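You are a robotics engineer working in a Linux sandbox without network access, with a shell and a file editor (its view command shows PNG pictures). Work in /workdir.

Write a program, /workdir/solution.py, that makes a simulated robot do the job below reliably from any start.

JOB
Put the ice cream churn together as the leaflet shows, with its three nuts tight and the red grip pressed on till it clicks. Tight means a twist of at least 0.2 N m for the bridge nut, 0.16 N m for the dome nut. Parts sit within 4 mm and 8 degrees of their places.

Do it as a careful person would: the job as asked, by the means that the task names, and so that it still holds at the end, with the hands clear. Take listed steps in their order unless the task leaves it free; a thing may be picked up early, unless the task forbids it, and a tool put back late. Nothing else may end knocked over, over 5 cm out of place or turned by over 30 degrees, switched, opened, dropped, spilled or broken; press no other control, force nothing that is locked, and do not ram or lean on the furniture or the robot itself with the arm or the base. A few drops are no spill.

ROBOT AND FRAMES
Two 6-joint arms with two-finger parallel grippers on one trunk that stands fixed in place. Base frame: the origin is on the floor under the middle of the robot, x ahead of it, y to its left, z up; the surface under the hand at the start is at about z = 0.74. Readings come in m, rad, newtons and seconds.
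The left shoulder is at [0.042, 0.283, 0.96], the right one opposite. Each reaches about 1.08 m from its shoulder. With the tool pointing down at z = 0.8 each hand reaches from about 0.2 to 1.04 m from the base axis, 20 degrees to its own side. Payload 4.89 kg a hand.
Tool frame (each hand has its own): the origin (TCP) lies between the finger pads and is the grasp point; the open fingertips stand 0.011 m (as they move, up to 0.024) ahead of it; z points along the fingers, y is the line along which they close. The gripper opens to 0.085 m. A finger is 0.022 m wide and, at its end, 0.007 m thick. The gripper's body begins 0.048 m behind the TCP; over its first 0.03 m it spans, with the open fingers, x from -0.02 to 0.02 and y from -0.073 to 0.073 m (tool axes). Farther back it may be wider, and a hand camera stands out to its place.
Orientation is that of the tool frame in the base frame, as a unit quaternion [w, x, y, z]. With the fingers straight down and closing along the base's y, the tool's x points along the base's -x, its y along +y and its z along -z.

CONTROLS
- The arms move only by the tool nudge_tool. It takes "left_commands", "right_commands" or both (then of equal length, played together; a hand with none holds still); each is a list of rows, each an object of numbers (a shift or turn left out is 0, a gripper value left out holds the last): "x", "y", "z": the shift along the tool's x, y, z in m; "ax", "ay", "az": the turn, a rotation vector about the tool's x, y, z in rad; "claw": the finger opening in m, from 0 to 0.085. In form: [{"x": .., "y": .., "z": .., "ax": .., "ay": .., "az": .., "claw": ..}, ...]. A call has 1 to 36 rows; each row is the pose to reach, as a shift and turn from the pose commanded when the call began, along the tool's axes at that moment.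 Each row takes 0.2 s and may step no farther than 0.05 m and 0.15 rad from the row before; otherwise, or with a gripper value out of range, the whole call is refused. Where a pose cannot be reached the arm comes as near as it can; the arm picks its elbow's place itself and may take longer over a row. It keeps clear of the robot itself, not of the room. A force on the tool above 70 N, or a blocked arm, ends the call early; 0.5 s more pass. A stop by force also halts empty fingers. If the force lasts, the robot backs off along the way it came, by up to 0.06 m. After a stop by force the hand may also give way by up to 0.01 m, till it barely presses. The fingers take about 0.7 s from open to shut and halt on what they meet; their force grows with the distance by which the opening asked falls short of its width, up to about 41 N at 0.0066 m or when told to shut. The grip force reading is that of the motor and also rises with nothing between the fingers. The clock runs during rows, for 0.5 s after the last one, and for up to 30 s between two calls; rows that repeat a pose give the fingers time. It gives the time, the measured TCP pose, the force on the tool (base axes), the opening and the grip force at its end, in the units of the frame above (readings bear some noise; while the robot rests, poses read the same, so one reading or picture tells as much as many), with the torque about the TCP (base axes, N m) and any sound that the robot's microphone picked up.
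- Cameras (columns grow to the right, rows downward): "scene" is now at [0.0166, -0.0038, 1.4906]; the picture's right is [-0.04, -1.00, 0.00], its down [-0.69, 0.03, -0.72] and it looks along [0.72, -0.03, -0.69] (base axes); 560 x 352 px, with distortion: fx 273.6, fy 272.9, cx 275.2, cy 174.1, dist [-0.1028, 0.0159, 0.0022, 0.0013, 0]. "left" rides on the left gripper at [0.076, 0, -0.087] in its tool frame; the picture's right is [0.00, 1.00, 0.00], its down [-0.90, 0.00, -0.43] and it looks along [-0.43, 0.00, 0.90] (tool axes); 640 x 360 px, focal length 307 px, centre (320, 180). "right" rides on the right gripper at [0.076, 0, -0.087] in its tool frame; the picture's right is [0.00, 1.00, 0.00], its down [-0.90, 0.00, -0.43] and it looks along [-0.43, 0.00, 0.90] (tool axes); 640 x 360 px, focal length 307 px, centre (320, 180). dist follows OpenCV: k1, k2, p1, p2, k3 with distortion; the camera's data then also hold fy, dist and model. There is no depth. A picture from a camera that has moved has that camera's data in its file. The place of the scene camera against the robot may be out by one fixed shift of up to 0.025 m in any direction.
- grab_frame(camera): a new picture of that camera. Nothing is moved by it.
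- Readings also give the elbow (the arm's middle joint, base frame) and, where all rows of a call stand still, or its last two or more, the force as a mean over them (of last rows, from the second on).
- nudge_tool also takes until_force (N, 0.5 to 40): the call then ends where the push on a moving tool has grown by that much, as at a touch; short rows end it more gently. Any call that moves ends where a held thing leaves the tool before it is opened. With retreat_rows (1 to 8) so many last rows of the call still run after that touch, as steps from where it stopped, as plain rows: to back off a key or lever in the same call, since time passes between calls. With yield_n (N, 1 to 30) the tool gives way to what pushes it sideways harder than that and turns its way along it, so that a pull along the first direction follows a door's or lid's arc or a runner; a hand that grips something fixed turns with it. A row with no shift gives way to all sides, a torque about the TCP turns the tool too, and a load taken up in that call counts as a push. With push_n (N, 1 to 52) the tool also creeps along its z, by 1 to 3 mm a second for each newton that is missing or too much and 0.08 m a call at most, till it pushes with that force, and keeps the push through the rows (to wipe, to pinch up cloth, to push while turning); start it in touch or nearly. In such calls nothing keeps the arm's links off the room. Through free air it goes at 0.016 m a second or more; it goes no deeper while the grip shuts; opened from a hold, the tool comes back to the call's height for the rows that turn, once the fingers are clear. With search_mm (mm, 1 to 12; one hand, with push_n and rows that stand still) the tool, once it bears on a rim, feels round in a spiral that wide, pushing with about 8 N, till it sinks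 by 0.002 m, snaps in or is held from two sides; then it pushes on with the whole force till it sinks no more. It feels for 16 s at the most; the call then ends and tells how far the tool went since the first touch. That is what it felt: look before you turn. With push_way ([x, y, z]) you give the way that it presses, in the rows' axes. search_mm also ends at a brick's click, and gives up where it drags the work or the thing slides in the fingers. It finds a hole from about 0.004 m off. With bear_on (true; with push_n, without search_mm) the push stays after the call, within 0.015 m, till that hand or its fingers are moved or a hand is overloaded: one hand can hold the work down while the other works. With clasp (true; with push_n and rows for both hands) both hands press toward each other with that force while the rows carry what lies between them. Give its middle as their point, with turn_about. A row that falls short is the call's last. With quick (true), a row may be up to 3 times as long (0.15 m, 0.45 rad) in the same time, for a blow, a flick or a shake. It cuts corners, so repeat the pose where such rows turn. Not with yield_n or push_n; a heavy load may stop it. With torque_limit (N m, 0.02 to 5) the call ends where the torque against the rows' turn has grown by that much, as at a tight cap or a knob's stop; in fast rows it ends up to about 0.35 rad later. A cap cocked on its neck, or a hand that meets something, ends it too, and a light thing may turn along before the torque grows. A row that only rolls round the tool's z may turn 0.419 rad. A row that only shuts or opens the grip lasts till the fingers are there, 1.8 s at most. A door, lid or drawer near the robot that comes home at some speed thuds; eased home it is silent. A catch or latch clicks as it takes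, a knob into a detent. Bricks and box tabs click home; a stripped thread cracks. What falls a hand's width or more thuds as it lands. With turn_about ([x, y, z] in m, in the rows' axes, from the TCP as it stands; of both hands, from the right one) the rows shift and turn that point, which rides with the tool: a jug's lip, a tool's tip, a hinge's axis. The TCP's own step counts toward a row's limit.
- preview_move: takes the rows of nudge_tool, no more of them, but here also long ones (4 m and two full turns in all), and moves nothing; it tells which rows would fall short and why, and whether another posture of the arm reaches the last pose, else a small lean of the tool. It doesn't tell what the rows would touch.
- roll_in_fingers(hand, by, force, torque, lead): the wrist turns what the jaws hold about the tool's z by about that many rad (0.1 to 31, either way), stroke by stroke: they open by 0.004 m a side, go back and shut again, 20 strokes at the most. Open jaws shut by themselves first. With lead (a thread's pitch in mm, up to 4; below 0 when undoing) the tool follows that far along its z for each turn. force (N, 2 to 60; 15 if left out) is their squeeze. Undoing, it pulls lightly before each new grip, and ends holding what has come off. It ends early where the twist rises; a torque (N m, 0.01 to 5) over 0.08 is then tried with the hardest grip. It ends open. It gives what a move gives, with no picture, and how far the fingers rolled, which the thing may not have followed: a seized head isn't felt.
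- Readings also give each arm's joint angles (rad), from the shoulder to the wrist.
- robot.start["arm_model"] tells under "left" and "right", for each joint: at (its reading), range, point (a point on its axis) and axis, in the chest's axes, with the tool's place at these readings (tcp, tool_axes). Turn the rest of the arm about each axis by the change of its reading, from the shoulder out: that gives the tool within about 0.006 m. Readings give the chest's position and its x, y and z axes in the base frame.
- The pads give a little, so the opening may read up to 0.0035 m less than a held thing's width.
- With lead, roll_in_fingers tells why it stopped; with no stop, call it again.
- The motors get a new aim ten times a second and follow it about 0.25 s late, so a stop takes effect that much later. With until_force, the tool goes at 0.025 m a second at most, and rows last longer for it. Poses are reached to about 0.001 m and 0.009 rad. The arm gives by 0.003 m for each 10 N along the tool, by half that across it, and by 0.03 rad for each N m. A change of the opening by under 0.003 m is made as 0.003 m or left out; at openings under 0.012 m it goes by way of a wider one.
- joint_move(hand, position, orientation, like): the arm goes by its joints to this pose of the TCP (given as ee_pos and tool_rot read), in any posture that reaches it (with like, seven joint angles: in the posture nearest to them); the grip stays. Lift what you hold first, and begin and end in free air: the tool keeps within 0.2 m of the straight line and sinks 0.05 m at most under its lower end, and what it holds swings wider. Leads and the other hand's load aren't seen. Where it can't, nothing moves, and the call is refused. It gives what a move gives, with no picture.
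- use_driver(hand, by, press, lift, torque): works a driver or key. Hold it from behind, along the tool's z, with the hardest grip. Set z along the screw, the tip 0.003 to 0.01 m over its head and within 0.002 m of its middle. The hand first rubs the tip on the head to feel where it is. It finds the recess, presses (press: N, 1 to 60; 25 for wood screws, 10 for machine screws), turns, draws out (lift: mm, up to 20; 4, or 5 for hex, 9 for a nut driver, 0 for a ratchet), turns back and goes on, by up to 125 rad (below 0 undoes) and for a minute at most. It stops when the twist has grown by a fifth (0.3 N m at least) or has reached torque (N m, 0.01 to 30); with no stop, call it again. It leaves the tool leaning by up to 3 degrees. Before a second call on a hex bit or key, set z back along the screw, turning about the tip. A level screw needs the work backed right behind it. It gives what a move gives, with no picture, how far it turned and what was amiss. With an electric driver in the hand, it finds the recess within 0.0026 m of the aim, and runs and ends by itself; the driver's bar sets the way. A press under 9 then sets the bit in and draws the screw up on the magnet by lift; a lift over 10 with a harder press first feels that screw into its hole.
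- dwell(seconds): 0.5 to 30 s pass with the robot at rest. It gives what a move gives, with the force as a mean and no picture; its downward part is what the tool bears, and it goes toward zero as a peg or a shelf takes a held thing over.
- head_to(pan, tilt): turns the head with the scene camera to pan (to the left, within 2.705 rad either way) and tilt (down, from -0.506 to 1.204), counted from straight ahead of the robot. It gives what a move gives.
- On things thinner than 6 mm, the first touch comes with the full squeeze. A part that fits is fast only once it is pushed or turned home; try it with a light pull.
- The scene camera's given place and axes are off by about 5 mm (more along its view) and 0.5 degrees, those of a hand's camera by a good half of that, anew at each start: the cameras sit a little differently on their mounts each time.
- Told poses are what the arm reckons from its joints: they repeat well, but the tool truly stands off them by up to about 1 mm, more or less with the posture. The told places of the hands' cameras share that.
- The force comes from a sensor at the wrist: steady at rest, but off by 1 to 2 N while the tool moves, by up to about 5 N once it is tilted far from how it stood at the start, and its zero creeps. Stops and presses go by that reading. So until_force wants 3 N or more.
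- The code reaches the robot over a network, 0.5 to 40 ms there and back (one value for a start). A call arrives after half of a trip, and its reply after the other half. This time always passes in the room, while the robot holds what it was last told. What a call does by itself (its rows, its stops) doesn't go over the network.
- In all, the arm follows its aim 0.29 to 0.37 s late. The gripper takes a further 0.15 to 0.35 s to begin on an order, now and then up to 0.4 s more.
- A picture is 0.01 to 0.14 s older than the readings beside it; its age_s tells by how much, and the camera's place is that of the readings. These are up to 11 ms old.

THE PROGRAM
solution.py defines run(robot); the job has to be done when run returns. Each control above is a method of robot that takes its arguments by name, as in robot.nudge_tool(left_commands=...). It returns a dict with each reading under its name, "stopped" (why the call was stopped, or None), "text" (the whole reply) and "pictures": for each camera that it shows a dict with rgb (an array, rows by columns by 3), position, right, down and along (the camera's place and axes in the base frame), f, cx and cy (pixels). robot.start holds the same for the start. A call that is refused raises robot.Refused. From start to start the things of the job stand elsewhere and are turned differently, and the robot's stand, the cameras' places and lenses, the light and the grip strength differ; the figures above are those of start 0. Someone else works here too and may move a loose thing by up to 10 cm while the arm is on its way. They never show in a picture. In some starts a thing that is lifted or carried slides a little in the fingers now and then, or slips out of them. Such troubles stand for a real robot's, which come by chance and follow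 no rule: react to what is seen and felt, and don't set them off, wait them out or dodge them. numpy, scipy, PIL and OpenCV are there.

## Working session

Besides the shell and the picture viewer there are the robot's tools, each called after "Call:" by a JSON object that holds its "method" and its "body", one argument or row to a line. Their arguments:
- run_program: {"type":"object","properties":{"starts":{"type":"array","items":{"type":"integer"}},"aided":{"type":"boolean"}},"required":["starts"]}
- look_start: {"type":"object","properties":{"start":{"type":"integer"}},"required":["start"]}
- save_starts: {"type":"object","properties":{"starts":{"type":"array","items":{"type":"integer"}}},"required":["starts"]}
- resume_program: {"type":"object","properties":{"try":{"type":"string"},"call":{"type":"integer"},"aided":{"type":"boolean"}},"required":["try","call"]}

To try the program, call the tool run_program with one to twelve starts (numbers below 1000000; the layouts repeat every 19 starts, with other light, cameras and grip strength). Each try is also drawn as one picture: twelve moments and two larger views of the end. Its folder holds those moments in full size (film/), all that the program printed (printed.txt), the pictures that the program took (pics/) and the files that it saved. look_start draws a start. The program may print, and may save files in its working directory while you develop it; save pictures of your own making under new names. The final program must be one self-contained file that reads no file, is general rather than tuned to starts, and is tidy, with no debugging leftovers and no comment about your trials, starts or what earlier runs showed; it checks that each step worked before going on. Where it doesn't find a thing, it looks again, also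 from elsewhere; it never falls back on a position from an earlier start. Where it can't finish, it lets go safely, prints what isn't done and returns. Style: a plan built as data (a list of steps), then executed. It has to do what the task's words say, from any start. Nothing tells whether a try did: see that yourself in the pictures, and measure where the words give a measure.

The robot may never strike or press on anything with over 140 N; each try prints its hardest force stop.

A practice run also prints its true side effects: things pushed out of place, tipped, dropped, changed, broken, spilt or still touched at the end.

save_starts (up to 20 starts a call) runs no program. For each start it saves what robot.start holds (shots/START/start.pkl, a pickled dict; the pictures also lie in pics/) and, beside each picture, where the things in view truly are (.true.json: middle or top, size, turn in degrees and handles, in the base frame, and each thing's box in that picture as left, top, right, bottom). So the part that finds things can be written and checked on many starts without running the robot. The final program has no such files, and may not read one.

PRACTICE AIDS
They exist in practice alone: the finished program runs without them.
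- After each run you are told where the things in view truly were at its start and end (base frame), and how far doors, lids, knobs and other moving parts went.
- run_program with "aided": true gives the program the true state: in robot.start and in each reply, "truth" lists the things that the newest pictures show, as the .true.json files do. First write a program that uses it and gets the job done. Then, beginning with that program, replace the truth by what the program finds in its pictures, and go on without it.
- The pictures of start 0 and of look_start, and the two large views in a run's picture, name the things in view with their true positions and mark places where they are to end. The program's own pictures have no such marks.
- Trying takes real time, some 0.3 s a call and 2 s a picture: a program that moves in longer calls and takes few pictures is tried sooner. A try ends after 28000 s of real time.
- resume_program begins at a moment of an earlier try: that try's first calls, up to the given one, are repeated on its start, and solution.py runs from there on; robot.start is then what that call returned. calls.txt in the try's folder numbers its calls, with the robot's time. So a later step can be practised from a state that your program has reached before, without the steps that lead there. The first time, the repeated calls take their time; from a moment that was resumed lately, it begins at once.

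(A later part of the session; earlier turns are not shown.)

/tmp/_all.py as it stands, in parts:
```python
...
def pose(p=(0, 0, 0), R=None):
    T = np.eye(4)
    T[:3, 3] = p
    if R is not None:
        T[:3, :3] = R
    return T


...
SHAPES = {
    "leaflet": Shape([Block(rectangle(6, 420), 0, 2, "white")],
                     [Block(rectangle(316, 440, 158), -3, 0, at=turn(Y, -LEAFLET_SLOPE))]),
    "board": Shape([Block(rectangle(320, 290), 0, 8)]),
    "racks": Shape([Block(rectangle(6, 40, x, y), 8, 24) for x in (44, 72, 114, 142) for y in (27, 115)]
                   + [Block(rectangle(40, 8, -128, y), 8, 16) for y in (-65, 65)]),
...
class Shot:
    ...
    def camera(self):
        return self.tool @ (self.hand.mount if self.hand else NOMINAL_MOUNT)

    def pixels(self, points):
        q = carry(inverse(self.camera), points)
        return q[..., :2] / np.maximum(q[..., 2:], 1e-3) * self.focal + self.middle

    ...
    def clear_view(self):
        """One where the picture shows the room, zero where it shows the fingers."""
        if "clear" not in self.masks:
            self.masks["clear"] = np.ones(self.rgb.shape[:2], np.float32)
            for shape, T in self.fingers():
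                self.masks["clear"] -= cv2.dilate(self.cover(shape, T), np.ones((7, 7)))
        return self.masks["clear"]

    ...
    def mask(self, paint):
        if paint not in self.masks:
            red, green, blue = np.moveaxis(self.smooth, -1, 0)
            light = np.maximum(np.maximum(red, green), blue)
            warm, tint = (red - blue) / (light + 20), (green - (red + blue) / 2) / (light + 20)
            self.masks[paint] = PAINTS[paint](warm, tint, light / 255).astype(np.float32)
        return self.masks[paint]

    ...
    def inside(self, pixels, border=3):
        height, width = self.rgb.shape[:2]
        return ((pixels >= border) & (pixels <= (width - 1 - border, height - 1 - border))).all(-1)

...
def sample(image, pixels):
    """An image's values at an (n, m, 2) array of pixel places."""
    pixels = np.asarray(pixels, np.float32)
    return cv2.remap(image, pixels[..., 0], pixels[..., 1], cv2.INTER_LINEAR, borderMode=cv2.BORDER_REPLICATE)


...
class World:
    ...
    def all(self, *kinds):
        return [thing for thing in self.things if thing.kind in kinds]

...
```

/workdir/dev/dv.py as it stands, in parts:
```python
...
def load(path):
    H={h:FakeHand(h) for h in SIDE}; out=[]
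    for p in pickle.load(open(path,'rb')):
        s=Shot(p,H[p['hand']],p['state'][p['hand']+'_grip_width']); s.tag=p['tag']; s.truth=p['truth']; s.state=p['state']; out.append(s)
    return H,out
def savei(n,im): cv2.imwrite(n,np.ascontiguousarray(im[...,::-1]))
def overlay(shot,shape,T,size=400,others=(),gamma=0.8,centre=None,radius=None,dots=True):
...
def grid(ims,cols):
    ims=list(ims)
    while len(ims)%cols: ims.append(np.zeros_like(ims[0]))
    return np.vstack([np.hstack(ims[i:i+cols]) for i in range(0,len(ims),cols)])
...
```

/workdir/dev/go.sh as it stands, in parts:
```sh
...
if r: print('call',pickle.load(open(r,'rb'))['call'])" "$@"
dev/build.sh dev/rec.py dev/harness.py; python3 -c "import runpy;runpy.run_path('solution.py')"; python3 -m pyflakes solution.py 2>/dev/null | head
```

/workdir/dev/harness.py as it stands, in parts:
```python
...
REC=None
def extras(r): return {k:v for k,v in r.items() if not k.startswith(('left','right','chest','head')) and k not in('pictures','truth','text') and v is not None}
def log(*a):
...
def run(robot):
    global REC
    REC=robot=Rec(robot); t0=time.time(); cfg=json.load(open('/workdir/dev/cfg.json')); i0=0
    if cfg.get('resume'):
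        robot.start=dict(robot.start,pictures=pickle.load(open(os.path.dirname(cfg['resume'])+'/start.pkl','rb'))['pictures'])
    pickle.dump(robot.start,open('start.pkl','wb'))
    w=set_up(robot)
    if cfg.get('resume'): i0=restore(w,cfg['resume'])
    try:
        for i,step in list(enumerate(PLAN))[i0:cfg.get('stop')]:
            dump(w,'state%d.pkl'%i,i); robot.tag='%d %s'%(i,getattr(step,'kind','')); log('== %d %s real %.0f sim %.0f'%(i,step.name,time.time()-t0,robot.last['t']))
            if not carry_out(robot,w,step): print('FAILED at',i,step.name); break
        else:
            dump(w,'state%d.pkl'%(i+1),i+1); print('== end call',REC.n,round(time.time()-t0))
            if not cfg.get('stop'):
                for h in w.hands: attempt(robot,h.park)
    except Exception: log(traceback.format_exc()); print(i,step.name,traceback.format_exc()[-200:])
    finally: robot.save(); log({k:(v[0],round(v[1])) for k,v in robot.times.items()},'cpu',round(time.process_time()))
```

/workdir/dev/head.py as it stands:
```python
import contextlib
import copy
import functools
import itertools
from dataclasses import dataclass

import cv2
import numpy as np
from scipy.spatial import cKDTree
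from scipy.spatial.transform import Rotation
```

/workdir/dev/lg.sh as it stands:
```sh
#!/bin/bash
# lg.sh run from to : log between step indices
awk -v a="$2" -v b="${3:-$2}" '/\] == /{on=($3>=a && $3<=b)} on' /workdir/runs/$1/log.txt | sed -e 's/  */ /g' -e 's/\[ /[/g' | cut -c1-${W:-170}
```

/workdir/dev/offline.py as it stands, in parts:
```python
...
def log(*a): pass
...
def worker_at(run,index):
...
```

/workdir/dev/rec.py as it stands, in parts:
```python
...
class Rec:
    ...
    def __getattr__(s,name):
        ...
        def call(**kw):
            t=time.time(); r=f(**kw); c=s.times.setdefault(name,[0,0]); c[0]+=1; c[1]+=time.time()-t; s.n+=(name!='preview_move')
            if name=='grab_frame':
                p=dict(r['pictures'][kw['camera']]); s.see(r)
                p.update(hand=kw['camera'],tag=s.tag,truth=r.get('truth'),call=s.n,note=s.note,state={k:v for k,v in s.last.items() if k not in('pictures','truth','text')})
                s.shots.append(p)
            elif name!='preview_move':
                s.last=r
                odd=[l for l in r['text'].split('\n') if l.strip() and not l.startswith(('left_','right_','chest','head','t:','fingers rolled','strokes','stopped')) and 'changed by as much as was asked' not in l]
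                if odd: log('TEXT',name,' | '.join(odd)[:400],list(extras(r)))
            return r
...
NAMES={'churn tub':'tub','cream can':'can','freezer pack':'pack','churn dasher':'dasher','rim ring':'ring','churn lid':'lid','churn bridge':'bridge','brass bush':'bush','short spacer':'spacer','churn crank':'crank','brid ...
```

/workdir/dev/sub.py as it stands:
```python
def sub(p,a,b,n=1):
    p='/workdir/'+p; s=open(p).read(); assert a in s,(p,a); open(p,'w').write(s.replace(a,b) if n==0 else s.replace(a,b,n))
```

```bash
cd /workdir && for f in runs/014_*/log.txt; do sed -i -E -e "s/(left|right) joints allow a turn about the tool's z of: \[[^]]*\]( \| )?//g" -e '/TEXT [a-z_]+ +\[/d' $f; done; python3 - <<'E'
import sys; sys.path.insert(0,'/workdir/dev')
from sub import sub
sub('dev/rec.py',"and 'changed by as much as was asked' not in l]","and 'changed by as much as was asked' not in l and 'joints allow' not in l]")
sub('dev/harness.py',"k.startswith(('left','right','chest','head'))","k.startswith(('left','right','chest','head','stopped in'))")
E
grep -h TEXT runs/014_*/log.txt | cut -c1-200 | sed 's/^\[[0-9]*\]//' | sort | uniq -c | sort -rn | head; W=200 dev/lg.sh 014_start38 15 19 | tail -n +20 | grep -v '^\S* hold'
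```

```text
      1  TEXT nudge_tool heard: thud ['stopped', 't', 'heard', 'stopped in row 8 (right hand)']
[631] search bush 0.35 0.26
[656] search bush None 0.34
[660] locate bush 0.46 0.5 [0.6758 -0.2135 0.761 ] 88 0.7483
[660] aside bush 0 [0.665 -0.405 0.748]
[662] pregrasp bush 0.43 [-0. 0.2 -0.5 -7.6 -6.8 -2.4]
[665] gripped None 26.0 25.4 [-0.3 0.1 0.4 0.4 -2.8 2.4] [-0.5 0.7 0.1]
[670] set down row 9 (right): F [0.2 -0.1 1. 1.3 -0.6 1.3] [0.2 -1.7 -1.1]
[676] locate bush 0.42 0.52 [0.6654 -0.4049 0.7574] 0 0.7474
[676] move right 0.0 [0, 0]
[678] pregrasp bush 0.55 [-0.1 -0.1 -0.1 -4.9 -1.3 0.9]
[681] gripped None 24.8 25.4 [-0. 0.5 0.1 -2.7 4.4 -0.9] [0.8 -0.8 -0.1]
[687] seat bridge 0.69 [-0.2 -0.2 -0.5 0.2 0.6 1.5] [0.698 0.0665 0.8795]
[687] seat dasher 0.4 [0.4 0.9 -0.5 5.5 -4.8 10.3] [0.6996 0.0662 0.7583]
[691] peck row 4 (right): F 0.5 [0.6 0.3 0. -1.1 -3.3 1.7] [-0.4 -0.6 0.9]
[697] confirm bush 0.54 [1. -0.1 1.1 -34.3 -64.7 -0.1] 1.1 4.2
[697] == 16 put the spacer on the shaft real 2552 sim 1657
[701] locate spacer 0.55 0.61 [0.8152 -0.3388 0.7543] 0 0.7489
[701] move right 0.0 [0, 0]
[703] pregrasp spacer 0.56 [0.2 0. 0.1 10.9 -12.5 -1.1]
[706] gripped None 20.5 21.0 [-0.4 0. 0.2 -1.3 0.3 -1.2] [0.3 -1. -0.2]
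[712] seat dasher 0.47 [0.3 -0.6 -0.1 -11.4 -7.2 -10.6] [0.6999 0.0655 0.7582]
[715] peck row 30 (right): F -0.2 [0.3 -0.1 0. -0.1 -1.5 -1.7] [-0.1 -0.8 0.4]
[721] confirm spacer 0.53 [-0.8 -0.2 1. 28.5 -16.7 0. ] 1.4 1.9
[721] == 17 put the crank on the shaft's square real 2620 sim 1702
[725] locate crank 0.57 0.6 [0.856 -0.4238 0.764 ] 0 0.7475
[725] move right 0.0 [0, 1]
[727] pregrasp crank 0.6 [0. 0.1 0.3 0.4 -2.1 0.9]
[730] gripped None 24.8 25.0 [0.5 -0.1 -0.1 -1.7 -2.2 1.2] [-0.1 -0.8 0.5]
[732] LOST {'stopped': 'stopped in row 4 (right hand): the held thing left the tool; the commanded pose is now the measured one', 't': 1721.0, 'stopped in row 4 (right hand)': 'the held thing left the
[732] TROUBLE the crank has slipped out of the fingers
[739] search crank 0.18 0.6
[743] locate crank 0.59 0.61 [0.8498 -0.4001 0.7647] 0 0.7482
[743] move right 0.0 [0, 1]
[745] pregrasp crank 0.65 [-0. 0. -0.1 6.1 1.7 -0.3]
[748] gripped None 25.3 25.0 [-0. 0.3 0.1 -2.6 1. -3. ] [0.3 -0.7 0. ]
[754] seat dasher 0.45 [-1. 1. -0.7 5.5 6.6 7.2] [0.6989 0.0666 0.7575]
[757] peck row 7 (right): F 21.6 [-0. 0.3 0. -2.2 3.4 5.6] [0. -1.5 0.3]
[761] peck row 22 (right): F 0.1 [0.6 -0.7 0. 1.2 -4.7 33.3] [-0.3 -0.6 0.6]
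[769] confirm crank 0.6 [0.2 -1.1 1. 103.9 -41.9 13.3] 3.4 6.5
[769] == 18 put the dome nut on the shaft real 2737 sim 1785
[774] locate dome 0.38 0.43 [0.8695 -0.1737 0.7588] 0 0.7489
[774] move right 0.7 [15, 15]
[776] pregrasp dome 0.44 [0. -0.1 -0.1 4.6 1.3 -0.2]
[779] gripped None 23.7 23.0 [-0.1 -0.4 -0.1 1.4 -0.3 1.2] [-0.2 -0.2 0.7]
[785] seat dasher 0.28 [-0.2 -0.2 1.7 3.9 -0.5 -0.2] [0.6986 0.0664 0.7592]
[788] peck row 8 (right): F 8.3 [1. 0.4 0. 1.3 0.4 1.6] [-0.7 0.2 0.8]
[792] peck row 8 (right): F 6.2 [-0.8 -0.8 0. -5.4 -1.2 -1.2] [-0.3 0. 0.7]
[796] peck row 7 (right): F 6.1 [0.5 0.2 0. 1.2 -1.5 -2.3] [-1.4 -0.7 0.3]
[800] peck row 7 (right): F 6.3 [0.5 -0.5 0. 3. -2.2 -2. ] [-0.7 -0.3 -0.1]
[804] peck row 7 (right): F 6.2 [0.2 0.4 0. 3. -2.2 -2. ] [0.3 -0.6 0.5]
[808] peck row 7 (right): F 6.2 [-1.5 0.5 0. -1.3 1.9 8. ] [0. -0.5 0.5]
[812] peck row 6 (right): F 6.3 [0.4 -0.4 0. -0.4 5.7 -2.3] [-1.6 -0.1 -0.6]
[816] peck row 4 (right): F 8.6 [2.1 0. 0. -5.3 -0.9 -0.5] [-0.1 0. 0.7]
[824] seat dasher 0.29 [0.3 -0.1 -0.9 9.3 0.4 0.7] [0.6989 0.0663 0.7583]
[827] peck row 9 (right): F 6.7 [-0. 0.1 0. -3.2 -0.2 1.3] [-0.2 0.1 0.7]
[831] peck row 6 (right): F 6.4 [-1. 1.1 0. -3.2 -0.2 1.3] [0.3 -0.4 1.2]
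[835] peck row 5 (right): F 6.7 [0.7 0.1 0. -0.7 2.9 -6.9] [-0.9 0.2 0.5]
[839] peck row 7 (right): F 6.5 [-0.3 -0.7 0. -1.6 -0.9 3.4] [-0.3 -0.5 1. ]
[843] peck row 6 (right): F 6.8 [-1.5 -0.4 0. 0.9 -6.1 2.3] [-0.4 0.5 0.3]
[847] peck row 5 (right): F 8.7 [1.3 -0.3 0. -0.7 2.9 -6.9] [0. -0.7 0.8]
[851] peck row 6 (right): F 9.0 [0.7 -1.6 0. 1.7 -4.2 2.2] [-1.1 -0.3 0.2]
[855] peck row 6 (right): F 9.0 [0. 1.1 0. 0.8 4.6 1.4] [-0.5 -0.1 1. ]
[863] seat dasher 0.32 [-0.5 -0.8 0.4 -6.6 -5.5 6.4] [0.6984 0.0656 0.7587]
[866] peck row 10 (right): F 5.9 [-0.1 0.4 0. 2.7 2. -2.5] [0.3 -0.4 0.2]
[872] confirm dome 0.46 [0.3 0.5 1.8 31.3 -3. -0.1] 1.8 1.8
[872] == 19 tighten the dome nut real 3102 sim 1915
[879] seat dome 0.44 [0.2 -0.2 0.2 0.3 -0.1 0. ] [0.6974 0.0651 0.9333]
[882] rolled {'t': 1984.4, 'fingers rolled': 13.998, 'strokes': 6} [0.2 -0.3 0. 8.4 -3.3 -1430.7] [-0.8 1. -0.6]
[883] rolled {'t': 2047.1, 'fingers rolled': 13.998, 'strokes': 6} [0.5 -0.7 -0.4 15.4 -6.1 281.8] [-0.9 0.3 0. ]
[884] rolled {'t': 2101.0, 'fingers rolled': 13.998, 'strokes': 6} [1.8 -0.8 -0.7 18.1 -8.8 -1156.1] [-0.6 0.3 -0.7]
[885] rolled {'t': 2156.1, 'fingers rolled': 13.998, 'strokes': 6} [0.2 0.1 -1.6 30.1 1.5 -2600.7] [0. 0.7 -0.6]
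[886] rolled {'t': 2220.6, 'fingers rolled': 13.998, 'strokes': 6} [-0.8 1.4 -1.1 10.4 -16. -891.4] [-0.8 0.3 -0.4]
[891] confirm dome 0.28 [2.9 1. 1.3 -51.8 5.5 -0.1] 3.6 3.0
[891] TROUBLE the dome did not come tight
[897] seat dome 0.41 [-0.7 1.4 3.6 0. 0.3 0. ] [0.6991 0.0672 0.9322]
[900] rolled {'t': 2295.3, 'fingers rolled': 13.998, 'strokes': 6} [-1.3 0.3 0.7 -9.8 -7.5 -1430.6] [-0.2 0.7 -0.8]
[901] rolled {'t': 2358.1, 'fingers rolled': 13.998, 'strokes': 6} [-1.4 -0.3 1.3 -1.6 -11.9 279.8] [-0.2 -0.4 -0.9]
[902] rolled {'t': 2412.1, 'fingers rolled': 13.998, 'strokes': 6} [-2.7 -0.2 2. 1.2 -23.6 -1161.7] [-0.5 0.1 -0.6]
[903] rolled {'t': 2467.2, 'fingers rolled': 13.998, 'strokes': 6} [-3.4 -0.3 2.5 8.6 -17.4 -2590.6] [-0.5 0.4 -0.5]
[904] rolled {'t': 2529.3, 'fingers rolled': 13.998, 'strokes': 6} [-2.6 -0.4 2.5 -10.4 -15.3 -885.9] [-0.2 -0.1 0.5]
[909] confirm dome 0.48 [-0. 1.4 3.9 11.2 -6.7 -0.1] 4.1 0.8
[909] TROUBLE the dome did not come tight
[915] seat dome 0.46 [0. -0.1 0.5 0.2 0.1 0. ] [0.6969 0.0661 0.9317]
[918] rolled {'t': 2603.9, 'fingers rolled': 13.998, 'strokes': 6} [1.4 -0.3 1. 9.4 -12.2 -1430.6] [0.3 -0.5 0.1]
[919] rolled {'t': 2666.7, 'fingers rolled': 13.998, 'strokes': 6} [1.4 -0.3 1.5 7.6 -19.2 269.8] [-0.5 0.2 -0.2]
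[920] rolled {'t': 2722.2, 'fingers rolled': 13.998, 'strokes': 6} [0.3 -0.5 1.8 29.1 -6. -1164.5] [-0.1 -0.2 -0.3]
[921] rolled {'t': 2777.0, 'fingers rolled': 13.998, 'strokes': 6} [-0. 0.2 2.6 32.8 1.1 -2600.6] [-0.2 0.1 0. ]
[922] rolled {'t': 2840.8, 'fingers rolled': 13.998, 'strokes': 6} [-1.4 -0.2 4.3 20.4 -19.4 -891.4] [-0.3 -0.3 0.1]
[927] confirm dome 0.28 [2.7 0.6 0.4 -61.3 13.9 0. ] 3.1 3.6
[927] TROUBLE the dome did not come tight
[933] seat dome 0.44 [-0. 1.3 3.1 -0. 0. -0. ] [0.6996 0.0666 0.9308]
[936] rolled {'t': 2914.1, 'fingers rolled': 13.998, 'strokes': 6} [-0.6 1.4 1.2 -7.6 -7.8 -1430.6] [-0.3 0.2 -0.2]
[937] rolled {'t': 2977.5, 'fingers rolled': 13.998, 'strokes': 6} [-1.6 1.7 1.3 -7.8 -13.1 277.8] [-0.2 -0.2 -0.3]
[938] rolled {'t': 3030.8, 'fingers rolled': 13.998, 'strokes': 6} [-2.5 1. 1. -3.9 -29.4 -1156. ] [0.1 0.4 -0.1]
[939] rolled {'t': 3085.3, 'fingers rolled': 13.998, 'strokes': 6} [-3.2 0.1 1.3 10.9 -20.5 -2594.8] [-0.3 0.1 -0.8]
[940] rolled {'t': 3148.2, 'fingers rolled': 13.998, 'strokes': 6} [-3.4 0.6 1.1 -25.5 -19.6 -888.6] [-0.4 -0.1 0.2]
[945] confirm dome 0.49 [0.9 1. 3.7 2.3 37.1 0. ] 4.0 2.1
[945] TROUBLE the dome did not come tight
[945] {'nudge_tool': (633, 2085), 'grab_frame': (286, 168), 'roll_in_fingers': (26, 4102)} cpu 174
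```

View /workdir/runs/014_start38/film.png

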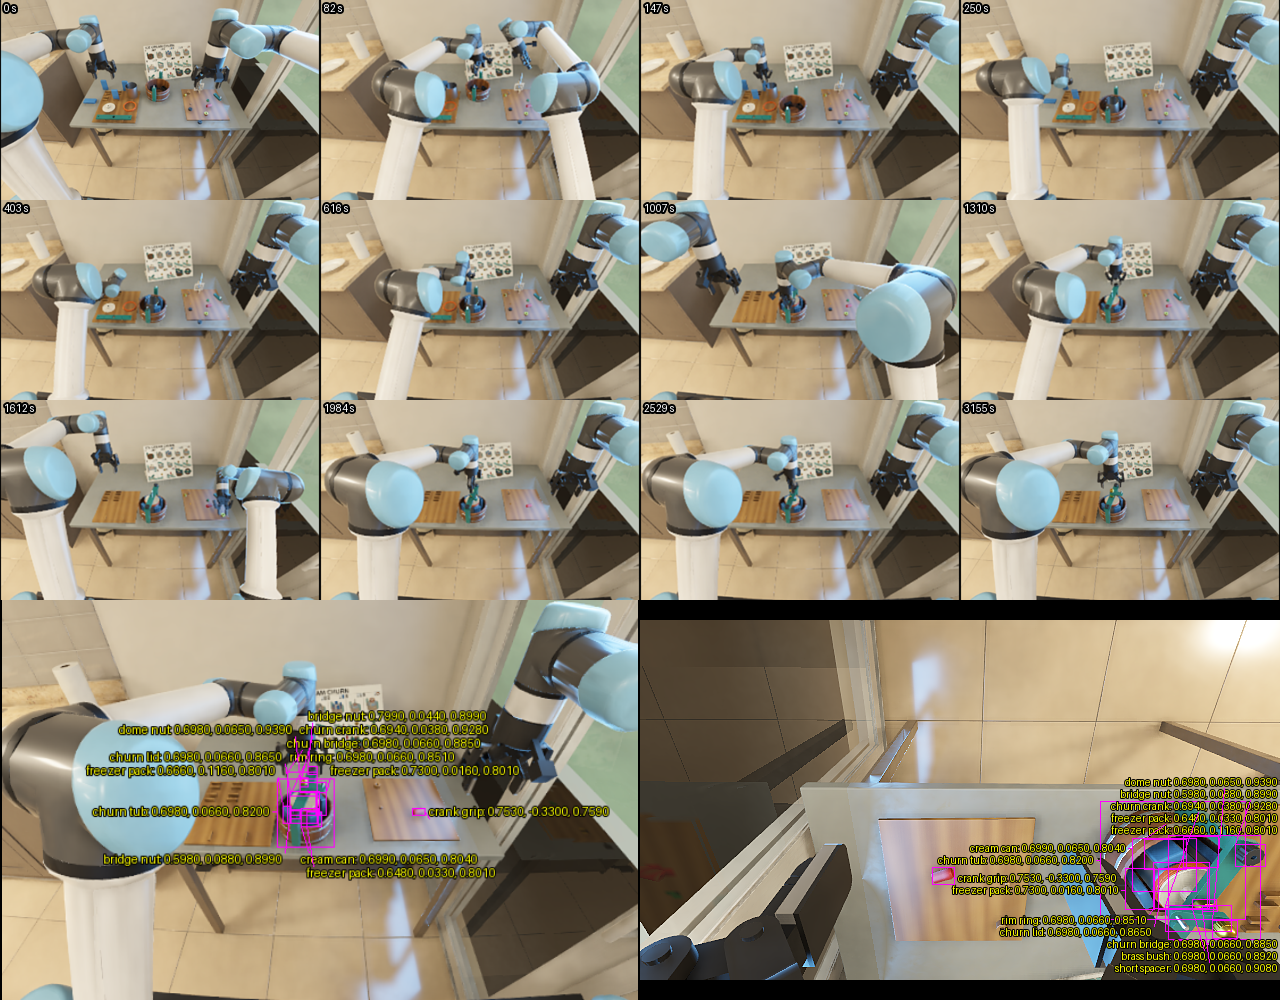

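```bash
cd /workdir && cat > /tmp/t.py <<'E'
exec(open('/workdir/dev/dv.py').read()); exec(open('/workdir/dev/offline.py').read())
for run in ('014_start38','014_start33'):
    H,S=load(f'runs/{run}/shots.pkl')
    prev=None
    for i,s in enumerate(S):
        if s.tag.startswith(('17','18','19')):
            d={t['name']:t for t in s.truth}
            row=[(n,d[n]['centre'],d[n]['yaw'],d[n]['tilt']) for n in('dome nut','churn crank') if n in d and d[n]['centre'][2]>.9]
            if row!=prev and (s.tag.startswith('19')): print(i,s.tag,row)
            prev=row
w=worker_at('014_start38',19)
H,S=load('runs/014_start38/shots.pkl')
for h in w.hands: H[h.side].mount=h.mount
dome=w.world.all('dome')[0]
I=[i for i,s in enumerate(S) if s.tag.startswith('19')]
savei('v/a.png',grid([overlay(S[i],dome.shape,dome.T,330,radius=.045,dots=False) for i in [I[0]-2,I[0]-1]+I[:6]],4))
E
python3 /tmp/t.py
```

```text
272 19 dome [('dome nut', [0.699, 0.067, 0.941], 137.0, 0), ('churn crank', [0.723, 0.079, 0.928], 27.0, 6)]
276 19 dome [('dome nut', [0.696, 0.066, 0.941], 92.0, 1), ('churn crank', [0.671, 0.057, 0.928], -160.0, 7)]
280 19 dome [('dome nut', [0.699, 0.066, 0.94], 46.0, 0), ('churn crank', [0.725, 0.075, 0.928], 20.0, 7)]
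284 19 dome [('dome nut', [0.698, 0.065, 0.939], 1.0, 0), ('churn crank', [0.694, 0.038, 0.928], -96.0, 6)]
279 19 dome [('dome nut', [0.697, -0.049, 0.941], -150.0, 0), ('churn crank', [0.703, -0.022, 0.928], 75.0, 6)]
283 19 dome [('dome nut', [0.698, -0.05, 0.941], 166.0, 0), ('churn crank', [0.715, -0.071, 0.928], -51.0, 6)]
287 19 dome [('dome nut', [0.695, -0.048, 0.94], 121.0, 1), ('churn crank', [0.67, -0.04, 0.928], 161.0, 7)]
291 19 dome [('dome nut', [0.696, -0.05, 0.939], 76.0, 1), ('churn crank', [0.697, -0.077, 0.928], -89.0, 6)]
```

View /workdir/v/a.png

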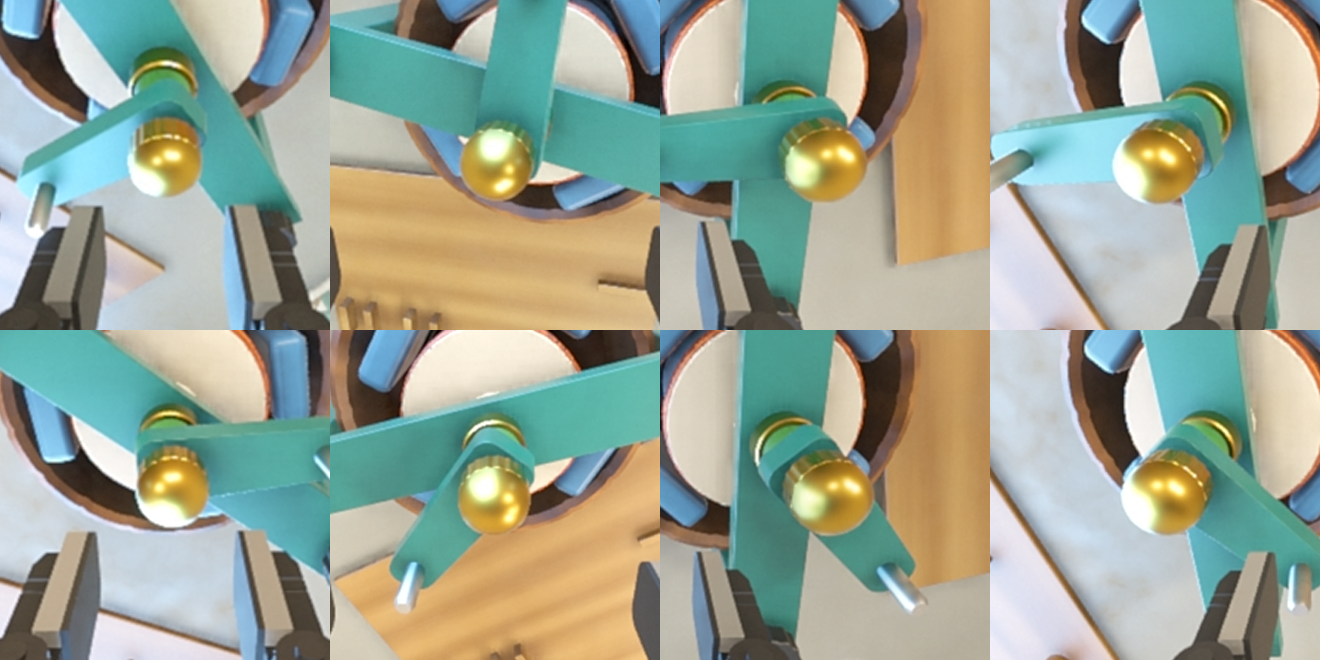

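```bash
cd /workdir && echo --29; dev/lg.sh 014_start29 3 4 | head -32; echo --32; dev/lg.sh 014_start32 2 | head -12; echo --38; W=130 dev/lg.sh 014_start38 6 | grep -v 'old 0' | awk 'NR<22 || NR>38'; echo --31; W=150 dev/lg.sh 014_start31 11 15 | grep -v 'old 0\|rolled\|seat\|peck' | head -70
```

```text
--29
[71] == 3 put freezer pack 1 into a pocket real 272 sim 163
[75] locate pack 0.59 0.73 [0.8361 0.3112 0.7957] 0 0.7483
[75] move left 0.0 [15, 15]
[77] pregrasp pack 0.72 [0.2 0.1 -0.1 -0.4 -2.9 0.1]
[80] gripped None 43.9 44.0 [0.1 0.2 0.2 -4.6 -4.3 3.6] [-0.3 -0.2 -0.7]
[86] hold pack 0.73 [-0.1 0.3 0.3 2.3 0.3 3.4] first 0.73 old 0.57
[86] seat tub 0.65 [-0.1 0.4 0.3 -0.5 1.3 -1.2] [0.6982 0.0441 0.7404]
[90] peck row 9 (left): F -0.4 [-0.6 -0.1 0. 1.5 2.9 -3.2] [1. 1. 0.1]
[91] hold pack 0.56 [2.3 -0.6 -1.2 2.6 30.1 -13.5] first 0.56 old 0.4
[97] confirm pack 0.68 [-0.3 0.9 -0. 3.4 -0.7 5.9] 0.8 0.4
[97] == 4 put freezer pack 2 into a pocket real 341 sim 215
[101] locate pack 0.67 0.67 [0.7746 0.5452 0.7624] 90 0.7405
[101] aside pack 0 [0.925 0.115 0.74 ]
[103] pregrasp pack 0.72 [-0.1 -0.2 -0.2 -4.9 4.5 2.8]
[106] gripped None 18.0 17.6 [0.2 0.3 0.1 -4.1 -4.6 -1.5] [-0.6 -0.6 -2.7]
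[109] hold pack 0.81 [-0.6 -0.3 0.9 2.6 -17.3 1.9] first 0.81 old 0.67
[111] set down row 9 (left): F [0.4 -0.1 1. 3. -1.6 -0.7] [0.1 0.9 -0.6]
[118] locate pack 0.67 0.72 [0.9247 0.1161 0.7868] 0 0.7394
[118] TROUBLE no grasp on the pack was found
[122] locate pack 0.72 0.71 [0.9246 0.117 0.7858] 0 0.7384
[122] TROUBLE no grasp on the pack was found
[126] locate pack 0.68 0.71 [0.9246 0.1163 0.7869] 0 0.7395
[126] TROUBLE no grasp on the pack was found
[130] locate pack 0.72 0.76 [0.9244 0.1166 0.787 ] 0 0.7396
[130] TROUBLE no grasp on the pack was found
[130] {'nudge_tool': (84, 259), 'grab_frame': (46, 38)} cpu 83
--32
[48] == 2 put the can into the tub real 226 sim 131
[52] locate can 0.62 0.62 [0.949 0.2086 0.7957] 10 0.7397
[52] move left 0.0 [21, 30]
[56] pregrasp can 0.63 [-0.2 0.5 -0.3 3.9 1.5 -1.7]
[59] gripped None 6.7 3.4 [-0.1 -0.1 0. 2.4 -1.1 -0.9] [0.7 -1.1 1.3]
[61] TROUBLE the fingers missed the can
[67] locate can 0.58 0.59 [0.9494 0.2091 0.7951] 10 0.739
[67] move left 0.0 [21, 30]
[70] pregrasp can 0.66 [-0.4 -0.1 -0.4 1.1 0.8 2.6]
[73] gripped None 6.7 3.4 [0.1 -0.2 0.2 1.5 0.1 -1.3] [0.6 -1. 1.3]
[75] TROUBLE the fingers missed the can
[81] locate can 0.56 0.57 [0.9499 0.2089 0.7949] 10 0.739
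--38
[191] == 6 put freezer pack 4 into a pocket real 577 sim 391
[195] locate pack 0.44 0.73 [0.7968 0.5448 0.7486] 90 0.7397
[195] move left 1.4 [45, 45]
[197] pregrasp pack 0.71 [0.1 -0. 0.1 -1.5 4.3 1.2]
[200] gripped None 43.9 44.0 [0.6 -0.1 0.4 -2.2 -2.5 -3. ] [-0.6 -1.1 7.1]
[206] seat tub 0.61 [-0.6 -0.1 0.2 -0.9 0.5 -0.6] [0.6979 0.0657 0.7401]
[209] peck row 34 (left): F 24.6 [0. -0.5 0. 1. 0.4 -1.6] [-1.2 0.8 -1.4]
[213] peck row 6 (left): F 24.8 [0.3 0.5 0. 2.6 -0.5 -0.9] [-0.6 0.6 -1.8]
[217] peck row 6 (left): F 24.8 [-1.2 -0.4 0. -4.1 -0.6 -8.2] [-0.8 1.1 -1.7]
[221] peck row 6 (left): F 24.5 [0.7 -0.6 0. -3.6 -0.5 -15.9] [-0.9 1.5 -1.2]
[225] peck row 6 (left): F 24.5 [-0. 1.2 0. 6.1 1. -7.4] [-0.6 1. -1.8]
[229] peck row 6 (left): F 24.6 [-0.9 0.6 0. 0.7 2.3 7.4] [-0.1 1.3 -1. ]
[233] peck row 6 (left): F 24.7 [-0.6 -1.8 0. -3.4 2.5 6.4] [-1. 1.2 -1.3]
[237] peck row 6 (left): F 24.8 [1.4 0.2 0. -2.2 -8.4 6.4] [-1.1 0.7 -1.4]
[245] seat tub 0.63 [0.2 0. 0.1 -0. 0.1 2.7] [0.6981 0.0658 0.7403]
[248] peck row 35 (left): F 24.6 [-0.4 -0.4 0. -2.5 4.5 1.5] [-0.6 1.5 -1.6]
[252] peck row 6 (left): F 24.7 [1.4 -0.4 0. -3.9 -3.3 -12.7] [-0.9 1.3 -1.6]
[256] peck row 6 (left): F 24.4 [-0.4 1.6 0. 3.7 -3.3 5.5] [-0.7 0.6 -1.6]
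[260] peck row 6 (left): F 24.6 [0.4 0.4 0. 1.7 -6. 24.2] [-1. 1. -2.7]
[264] peck row 6 (left): F 24.7 [-0.4 -1.4 0. -5.6 2.7 -12.2] [-0.8 1.3 -1.7]
[268] peck row 6 (left): F 24.5 [-0.2 0.1 0. 3.7 -3.3 5.5] [-0.1 1.4 -2. ]
[336] LOST {'stopped': 'stopped in row 1 (left hand): the held thing left the tool; the commanded pose is now the measured one', '
[336] TROUBLE the pack has slipped out of the fingers
[343] search pack 0.18 0.64
[347] locate pack 0.71 0.75 [0.9219 0.1094 0.7867] 0 0.7393
[347] move left 0.0 [30, 30]
[349] pregrasp pack 0.68 [0.2 0.3 0.4 -2.4 -2.5 -5.4]
[352] gripped None 43.9 44.0 [-0. -0.4 -0.2 1.6 -0.1 -2.1] [-0.2 0.7 0.5]
[357] seat tub 0.61 [0.3 0.2 -0.7 -0.4 -0.6 -0.8] [0.6982 0.0659 0.7395]
[361] peck row 8 (left): F 1.2 [-0.1 0.5 0. 3.2 0.6 3.1] [0. -1.7 2.8]
[367] confirm pack 0.62 [1.5 -0.3 0.8 -4.1 -12.1 -8.5] 1.2 0.9
--31
[309] == 11 put a bridge nut on its stud real 982 sim 666
[313] locate nut 0.5 0.54 [0.7395 -0.3467 0.757 ] 0 0.7481
[313] move right 0.0 [0, 0]
[315] pregrasp nut 0.45 [-0. 0.1 -0. 5.1 8.2 0.7]
[318] gripped None 26.0 27.2 [0.1 0.1 -0.3 -0.9 -4.4 1.3] [-0.3 -0.6 1.4]
[321] LOST {'stopped': 'stopped in row 7 (right hand): the held thing left the tool; the commanded pose is now the measured one', 't': 698.5, 'stopped
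[321] TROUBLE the nut has slipped out of the fingers
[327] search nut 0.18 0.53
[331] locate nut 0.47 0.52 [0.7396 -0.2395 0.7574] 0 0.7485
[331] neighbour bush 0.81 0.19
[331] move right 0.0 [0, 0]
[333] pregrasp nut 0.46 [-0. 0. -0.2 19.5 1.4 -1.2]
[336] gripped None 27.3 27.2 [0. -0.3 0.1 0.5 2.1 4.1] [-0.7 -0.2 1.1]
[338] TEXT nudge_tool heard: thud ['stopped', 't', 'heard', 'stopped in row 8 (right hand)']
[338] LOST {'stopped': 'stopped in row 8 (right hand): the held thing left the tool; the commanded pose is now the measured one', 't': 727.9, 'heard':
[338] TROUBLE the nut has slipped out of the fingers
[344] search nut 0.18 0.49
[348] locate nut 0.43 0.47 [0.74 -0.0868 0.749 ] 0 0.7401
[348] move left 0.0 [15, 15]
[351] pregrasp nut 0.48 [-0.1 0.3 0.1 2.4 -2.2 1.6]
[354] gripped None 27.9 27.2 [0.7 0.3 -0.2 -3.2 2.6 5. ] [-0.2 -0.5 0.9]
[369] confirm nut 0.48 [-0.7 0.6 0.7 5.1 12.9 0. ] 1.1 0.8
[369] == 12 tighten that bridge nut real 1138 sim 788
[385] confirm nut 0.41 [-0.2 1.1 0.2 29.6 -12.8 0. ] 0.9 1.8
[385] == 13 put the other bridge nut on its stud real 1474 sim 986
[389] locate nut 0.33 0.43 [0.6067 -0.355 0.7514] 43 0.7401
[389] move right 0.0 [28, 15]
[391] pregrasp nut 0.32 [-0.4 -0.2 -0.6 -3.1 -1.8 -1.9]
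[394] gripped None 26.0 27.2 [-0.1 -0.1 0.1 -1.9 -2.5 -3.5] [-0.9 0.1 1.6]
[426] confirm nut 0.43 [1.1 0.2 0.9 6.6 -39.5 -0. ] 1.2 2.3
[426] == 14 tighten the other bridge nut real 1579 sim 1047
[442] confirm nut 0.44 [-0.2 0.2 0.2 12.2 -26.4 -0. ] 0.5 1.7
[442] == 15 put the bush into the bridge real 1959 sim 1243
[446] locate bush 0.21 0.25 [0.8203 -0.3846 0.7482] 0 0.7382
[452] search bush 0.18 0.32
[456] locate bush 0.01 0.03 [0.8274 -0.3979 0.7573] 39 0.7447
[464] search bush 0.35 0.26
[484] search bush None 0.34
[488] locate bush 0.24 0.25 [0.8845 -0.3764 0.7495] 0 0.7395
[488] TROUBLE the bush is not to be seen
[494] search bush 0.18 0.29
[502] search bush 0.35 0.31
[507] locate bush 0.18 0.25 [0.8849 -0.3759 0.7507] 0 0.7407
[531] search bush None 0.29
[531] TROUBLE the bush is not to be seen
[537] search bush 0.18 0.33
[541] locate bush 0.22 0.22 [0.8853 -0.3751 0.7484] 0 0.7384
[549] search bush 0.35 0.31
[554] locate bush 0.18 0.23 [0.8857 -0.3754 0.7498] 0 0.7398
[575] search bush None 0.34
[579] locate bush 0.18 0.24 [0.8854 -0.3762 0.7489] 0 0.7389
[579] TROUBLE the bush is not to be seen
[586] search bush 0.18 0.24
[595] search bush 0.35 0.3
[599] locate bush 0.17 0.32 [0.8843 -0.3762 0.7505] 4 0.74
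[599] neighbour dome 1.0 0.2
[599] move right 0.0 [4, 0]
[601] pregrasp bush 0.19 [0.2 -0.9 -1.2 2.4 -5.6 0.2]
[604] gripped None 23.2 25.4 [0. -0.1 -0. 1.7 -2.2 1.6] [-0.6 -0.2 1.8]
[722] TROUBLE the bush does not go into its place
[728] set down None [1.5 -0.2 -4.2 3. 4.2 4.4] [0.8 0.5 1.1]
[730] {'nudge_tool': (479, 1610), 'grab_frame': (245, 171), 'roll_in_fingers': (6, 672)} cpu 165
```

```bash
cd /workdir && cat > dev/ev.py <<'E'
exec(open('/workdir/dev/dv.py').read()); exec(open('/workdir/dev/offline.py').read())
def first_truth(run,upto=('0',)):
    P=pickle.load(open(f'runs/{run}/start.pkl','rb')); out=list(P.get('truth') or [])
    for p in pickle.load(open(f'runs/{run}/shots.pkl','rb')):
        if p['tag'].split(' ')[0] in upto or p['tag']=='' or p['tag']=='survey':
            for t in p['truth'] or []:
                if not any(o['name']==t['name'] and np.linalg.norm(np.subtract(o['centre'],t['centre']))<0.004 for o in out): out.append(t)
    return [t for t in out if t['name'] in NAMES]
def errors(things,truth):
    bad=[]
    for t in truth:
        k=NAMES[t['name']]; c=[np.linalg.norm(o.centre-t['centre']) for o in things if o.kind==k]
        if not c or min(c)>.006: bad.append((k,t['centre'],t['tilt'],round(min(c,default=9)*1e3)))
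    return bad
E
cat > /tmp/t.py <<'E'
exec(open('/workdir/dev/ev.py').read())
for st in (29,30,31,32,33,38):
    run=f'014_start{st}'; w=worker_at(run,1)
    print(st,errors(w.world.things,first_truth(run)),[l.split('found ')[1].strip() for l in open(f'runs/{run}/log.txt') if '] found' in l and any(k in l for k in('grip','bush','dome','spacer','nut','dasher'))])
E
python3 /tmp/t.py; cat dev/dims.py | head -60; grep -h neighbour runs/014*/log.txt | head -20
```

```text
29 [] ['dasher 0.49', 'grip 0.55', 'bush 0.53', 'dome 0.41', 'spacer 0.54', 'nut 0.61', 'nut 0.28']
30 [] ['dasher 0.46', 'grip 0.45', 'bush 0.48', 'dome 0.4', 'spacer 0.56', 'nut 0.54', 'nut 0.49']
31 [('bush', [0.958, -0.332, 0.752], 90, 148), ('dome', [0.821, -0.386, 0.758], 0, 151)] ['dasher 0.46', 'grip 0.55', 'bush 0.33', 'dome 0.27', 'spacer 0.45', 'nut 0.57', 'nut 0.38']
32 [('bush', [0.6, -0.219, 0.752], 90, 169), ('dome', [0.747, -0.303, 0.758], 0, 171)] ['dasher 0.44', 'grip 0.49', 'bush 0.36', 'dome 0.3', 'spacer 0.44', 'nut 0.57', 'nut 0.55']
33 [] ['dasher 0.43', 'grip 0.5', 'bush 0.41', 'dome 0.35', 'spacer 0.52', 'nut 0.48', 'nut 0.46']
38 [] ['dasher 0.47', 'grip 0.5', 'bush 0.4', 'dome 0.39', 'spacer 0.51', 'nut 0.52', 'nut 0.51']
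exec(open('/workdir/dev/dv.py').read())
from scipy.spatial import cKDTree
import scipy.sparse as sp, scipy.sparse.linalg as spl
def jac(make,dims):
    base=make(**dims); D=[]
    for k in dims:
        d=dict(dims); d[k]+=1e-4; s=make(**d)
        assert len(s.samples)==len(base.samples),k
        D.append((s.samples[:,0]-base.samples[:,0])/1e-4)
    return base,np.stack(D,-1),cKDTree(base.samples[:,0])
def solve(models,items,reaches=(8,5,3,2,2,2),dim_sd=2.0,shot_sd=(0.0004,0.0015),verbose=True,free_mount=True):
    """models: kind->[make,dims]; items: [kind,T,shots,prior,others]"""
    hands=list({id(s.hand):s.hand for it in items for s in it[2]}.values()); shots=list({id(s):s for it in items for s in it[2]}.values())
    for s in shots:
        if not hasattr(s,'tool0'): s.tool0=s.tool.copy()
    for k,m in models.items():
        m[1]={n:v+0.0013*(i+1)/7 for i,(n,v) in enumerate(m[1].items())}
    d0={k:dict(m[1]) for k,m in models.items()}; anchors=[it[1] for it in items]
    off={}; N=0
    for k,m in models.items(): off[k]=N; N+=len(m[1])
    for x in items+hands+shots: off[id(x)]=N; N+=6
    for reach in reaches:
      for rep in range(2):
        J={k:jac(*m) for k,m in models.items()}
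        H=np.zeros((N,N)); g=np.zeros(N); res=[]
        def prior(o,P,d): H[o:o+len(d),o:o+len(d)]+=P; g[o:o+len(d)]+=P@d
        for k,m in models.items(): prior(off[k],np.eye(len(m[1]))/dim_sd**2,np.array([d0[k][n]-v for n,v in m[1].items()]))
        for h in hands: prior(off[id(h)],stiffness(0.003,0.006) if free_mount else stiffness(1e-6,1e-6),step_between(h.mount,NOMINAL_MOUNT)*free_mount)
        for s in shots: prior(off[id(s)],stiffness(*shot_sd),step_between(s.tool,s.tool0))
        for it,A in zip(items,anchors):
            k,T,ss,P=it[:4]; shape,D,tree=J[k] if k in J else (SHAPES[k],None,None); prior(off[id(it)],P,step_between(T,A))
            for s in ss:
                m=Match(s,shape,T,reach,s.fingers()+(it[4] if len(it)>4 else []),spacing=2.0)
                if len(m)<6: continue
                a,b,t=m.equations(T,reach*(0.7,0.45)[rep]); w=carry(T,m.points); f=(2.0 if len(m)>200 else 1.3); a,b,t=a*f,b*f,t*f
                c=-np.hstack([a[:,:3],np.cross(w-s.tool[:3,3],a[:,:3])])
                idx=np.r_[off[id(it)]+np.arange(6),off[id(s.hand)]+np.arange(6),off[id(s)]+np.arange(6)]; R=np.hstack([a,b,c])
                if D is not None:
                    e=np.einsum('ni,nik->nk',a[:,:3]@T[:3,:3],D[tree.query(m.points)[1]]); idx=np.r_[idx,off[k]+np.arange(e.shape[1])]; R=np.hstack([R,e])
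                H[np.ix_(idx,idx)]+=R.T@R; g[idx]+=R.T@t; res.append(m.misses(T,1.0)[1].mean())
        for s in shots:
            if s.opening<0.084: continue
            shape,D,tree=J['pads'] if 'pads' in J else (finger_shape(85),None,None)
            m=Match(s,shape,s.tool,min(reach,2),spacing=3.0)
            a,b,t=m.equations(s.tool,1.0); idx=off[id(s.hand)]+np.arange(6); R=b
            if D is not None:
                e=np.einsum('ni,nik->nk',a[:,:3]@s.tool[:3,:3],D[tree.query(m.points)[1]]); idx=np.r_[idx,off['pads']+np.arange(e.shape[1])]; R=np.hstack([R,e])
            H[np.ix_(idx,idx)]+=R.T@R; g[idx]+=R.T@t
        d=np.linalg.solve(H,g)
        for k,m in models.items(): m[1]={n:v+d[off[k]+i] for i,(n,v) in enumerate(m[1].items())}
        for it in items: it[1]=nudged(it[1],d[off[id(it)]:][:6])
        for h in hands: h.mount=nudged(h.mount,d[off[id(h)]:][:6])
        for s in shots: s.tool=nudged(s.tool,d[off[id(s)]:][:6])
    sd=np.sqrt(np.diag(np.linalg.inv(H)))
    if verbose:
        for k,m in models.items(): print(k,' '.join('%s=%.2f(%.2f)'%(n,v,sd[off[k]+i]) for i,(n,v) in enumerate(m[1].items())))
        for h in hands: print(h.side,step_between(NOMINAL_MOUNT,h.mount)*1e3,sd[off[id(h)]:][:6]*1e3)
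        print('shot rms',np.std([step_between(s.tool0,s.tool) for s in shots],0)*1e3,'agree',np.mean(res))
def truth_of(shots,name):
    return [t for s in shots for t in s.truth or [] if t['name']==name]
[331] neighbour bush 0.81 0.19
[599] neighbour dome 1.0 0.2
[26] neighbour dome 1.0 0.2
```

```bash
cd /workdir && cat > /tmp/t.py <<'E'
exec(open('/workdir/dev/ev.py').read())
ims=[]
for st,name in ((31,'brass bush'),(31,'dome nut'),(32,'brass bush'),(30,'dome nut'),(29,'bridge nut'),(33,'short spacer')):
    run=f'014_start{st}'; w=worker_at(run,1); H,S=load(f'runs/{run}/shots.pkl')
    for h in w.hands: H[h.side].mount=h.mount
    t=sorted([t for t in first_truth(run) if t['name']==name],key=lambda t:-t['tilt'])[0]; c=np.array(t['centre']); print(t)
    V=[s for s in S[:9] if s.inside(s.pixels(c),10) and sample(s.clear_view(),s.pixels(c)[None,None])[0,0]>.5]
    V=sorted(V,key=lambda s:np.linalg.norm(s.camera[:3,3]-c))[:4]
    row=[]
    for s in V:
        row.append(overlay(s,SHAPES['nut'],pose(c),160,centre=np.zeros(3),radius=.028,dots=False))
    for s in V:
        m=copy.copy(s); m.rgb=np.dstack([s.mask(SHAPES[NAMES[name]].paints[0])*255]*3).astype(np.uint8)
        row.append(overlay(m,SHAPES['nut'],pose(c),160,centre=np.zeros(3),radius=.028,dots=False))
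    while len(row)<8: row.append(np.zeros((160,160,3),np.uint8))
    ims+=row
savei('v/a.png',grid(ims,8))
E
python3 /tmp/t.py
```

```text
{'name': 'brass bush', 'centre': [0.958, -0.332, 0.752], 'size': [0.026, 0.025, 0.02], 'yaw': -87.0, 'tilt': 90, 'foot_top_z': [0.74, 0.765]}
{'name': 'dome nut', 'centre': [0.821, -0.386, 0.758], 'size': [0.024, 0.024, 0.02], 'yaw': -14.0, 'tilt': 0, 'foot_top_z': [0.748, 0.767]}
{'name': 'brass bush', 'centre': [0.6, -0.219, 0.752], 'size': [0.026, 0.025, 0.02], 'yaw': -89.0, 'tilt': 90, 'foot_top_z': [0.735, 0.77]}
{'name': 'dome nut', 'centre': [0.946, -0.301, 0.75], 'size': [0.024, 0.024, 0.02], 'yaw': -69.0, 'tilt': 0, 'foot_top_z': [0.74, 0.759]}
{'name': 'bridge nut', 'centre': [0.611, -0.314, 0.751], 'size': [0.028, 0.028, 0.018], 'yaw': -142.0, 'tilt': 46, 'foot_top_z': [0.732, 0.771]}
{'name': 'short spacer', 'centre': [0.855, -0.527, 0.75], 'size': [0.021, 0.021, 0.012], 'yaw': 75.0, 'tilt': 34, 'foot_top_z': [0.739, 0.762]}
```

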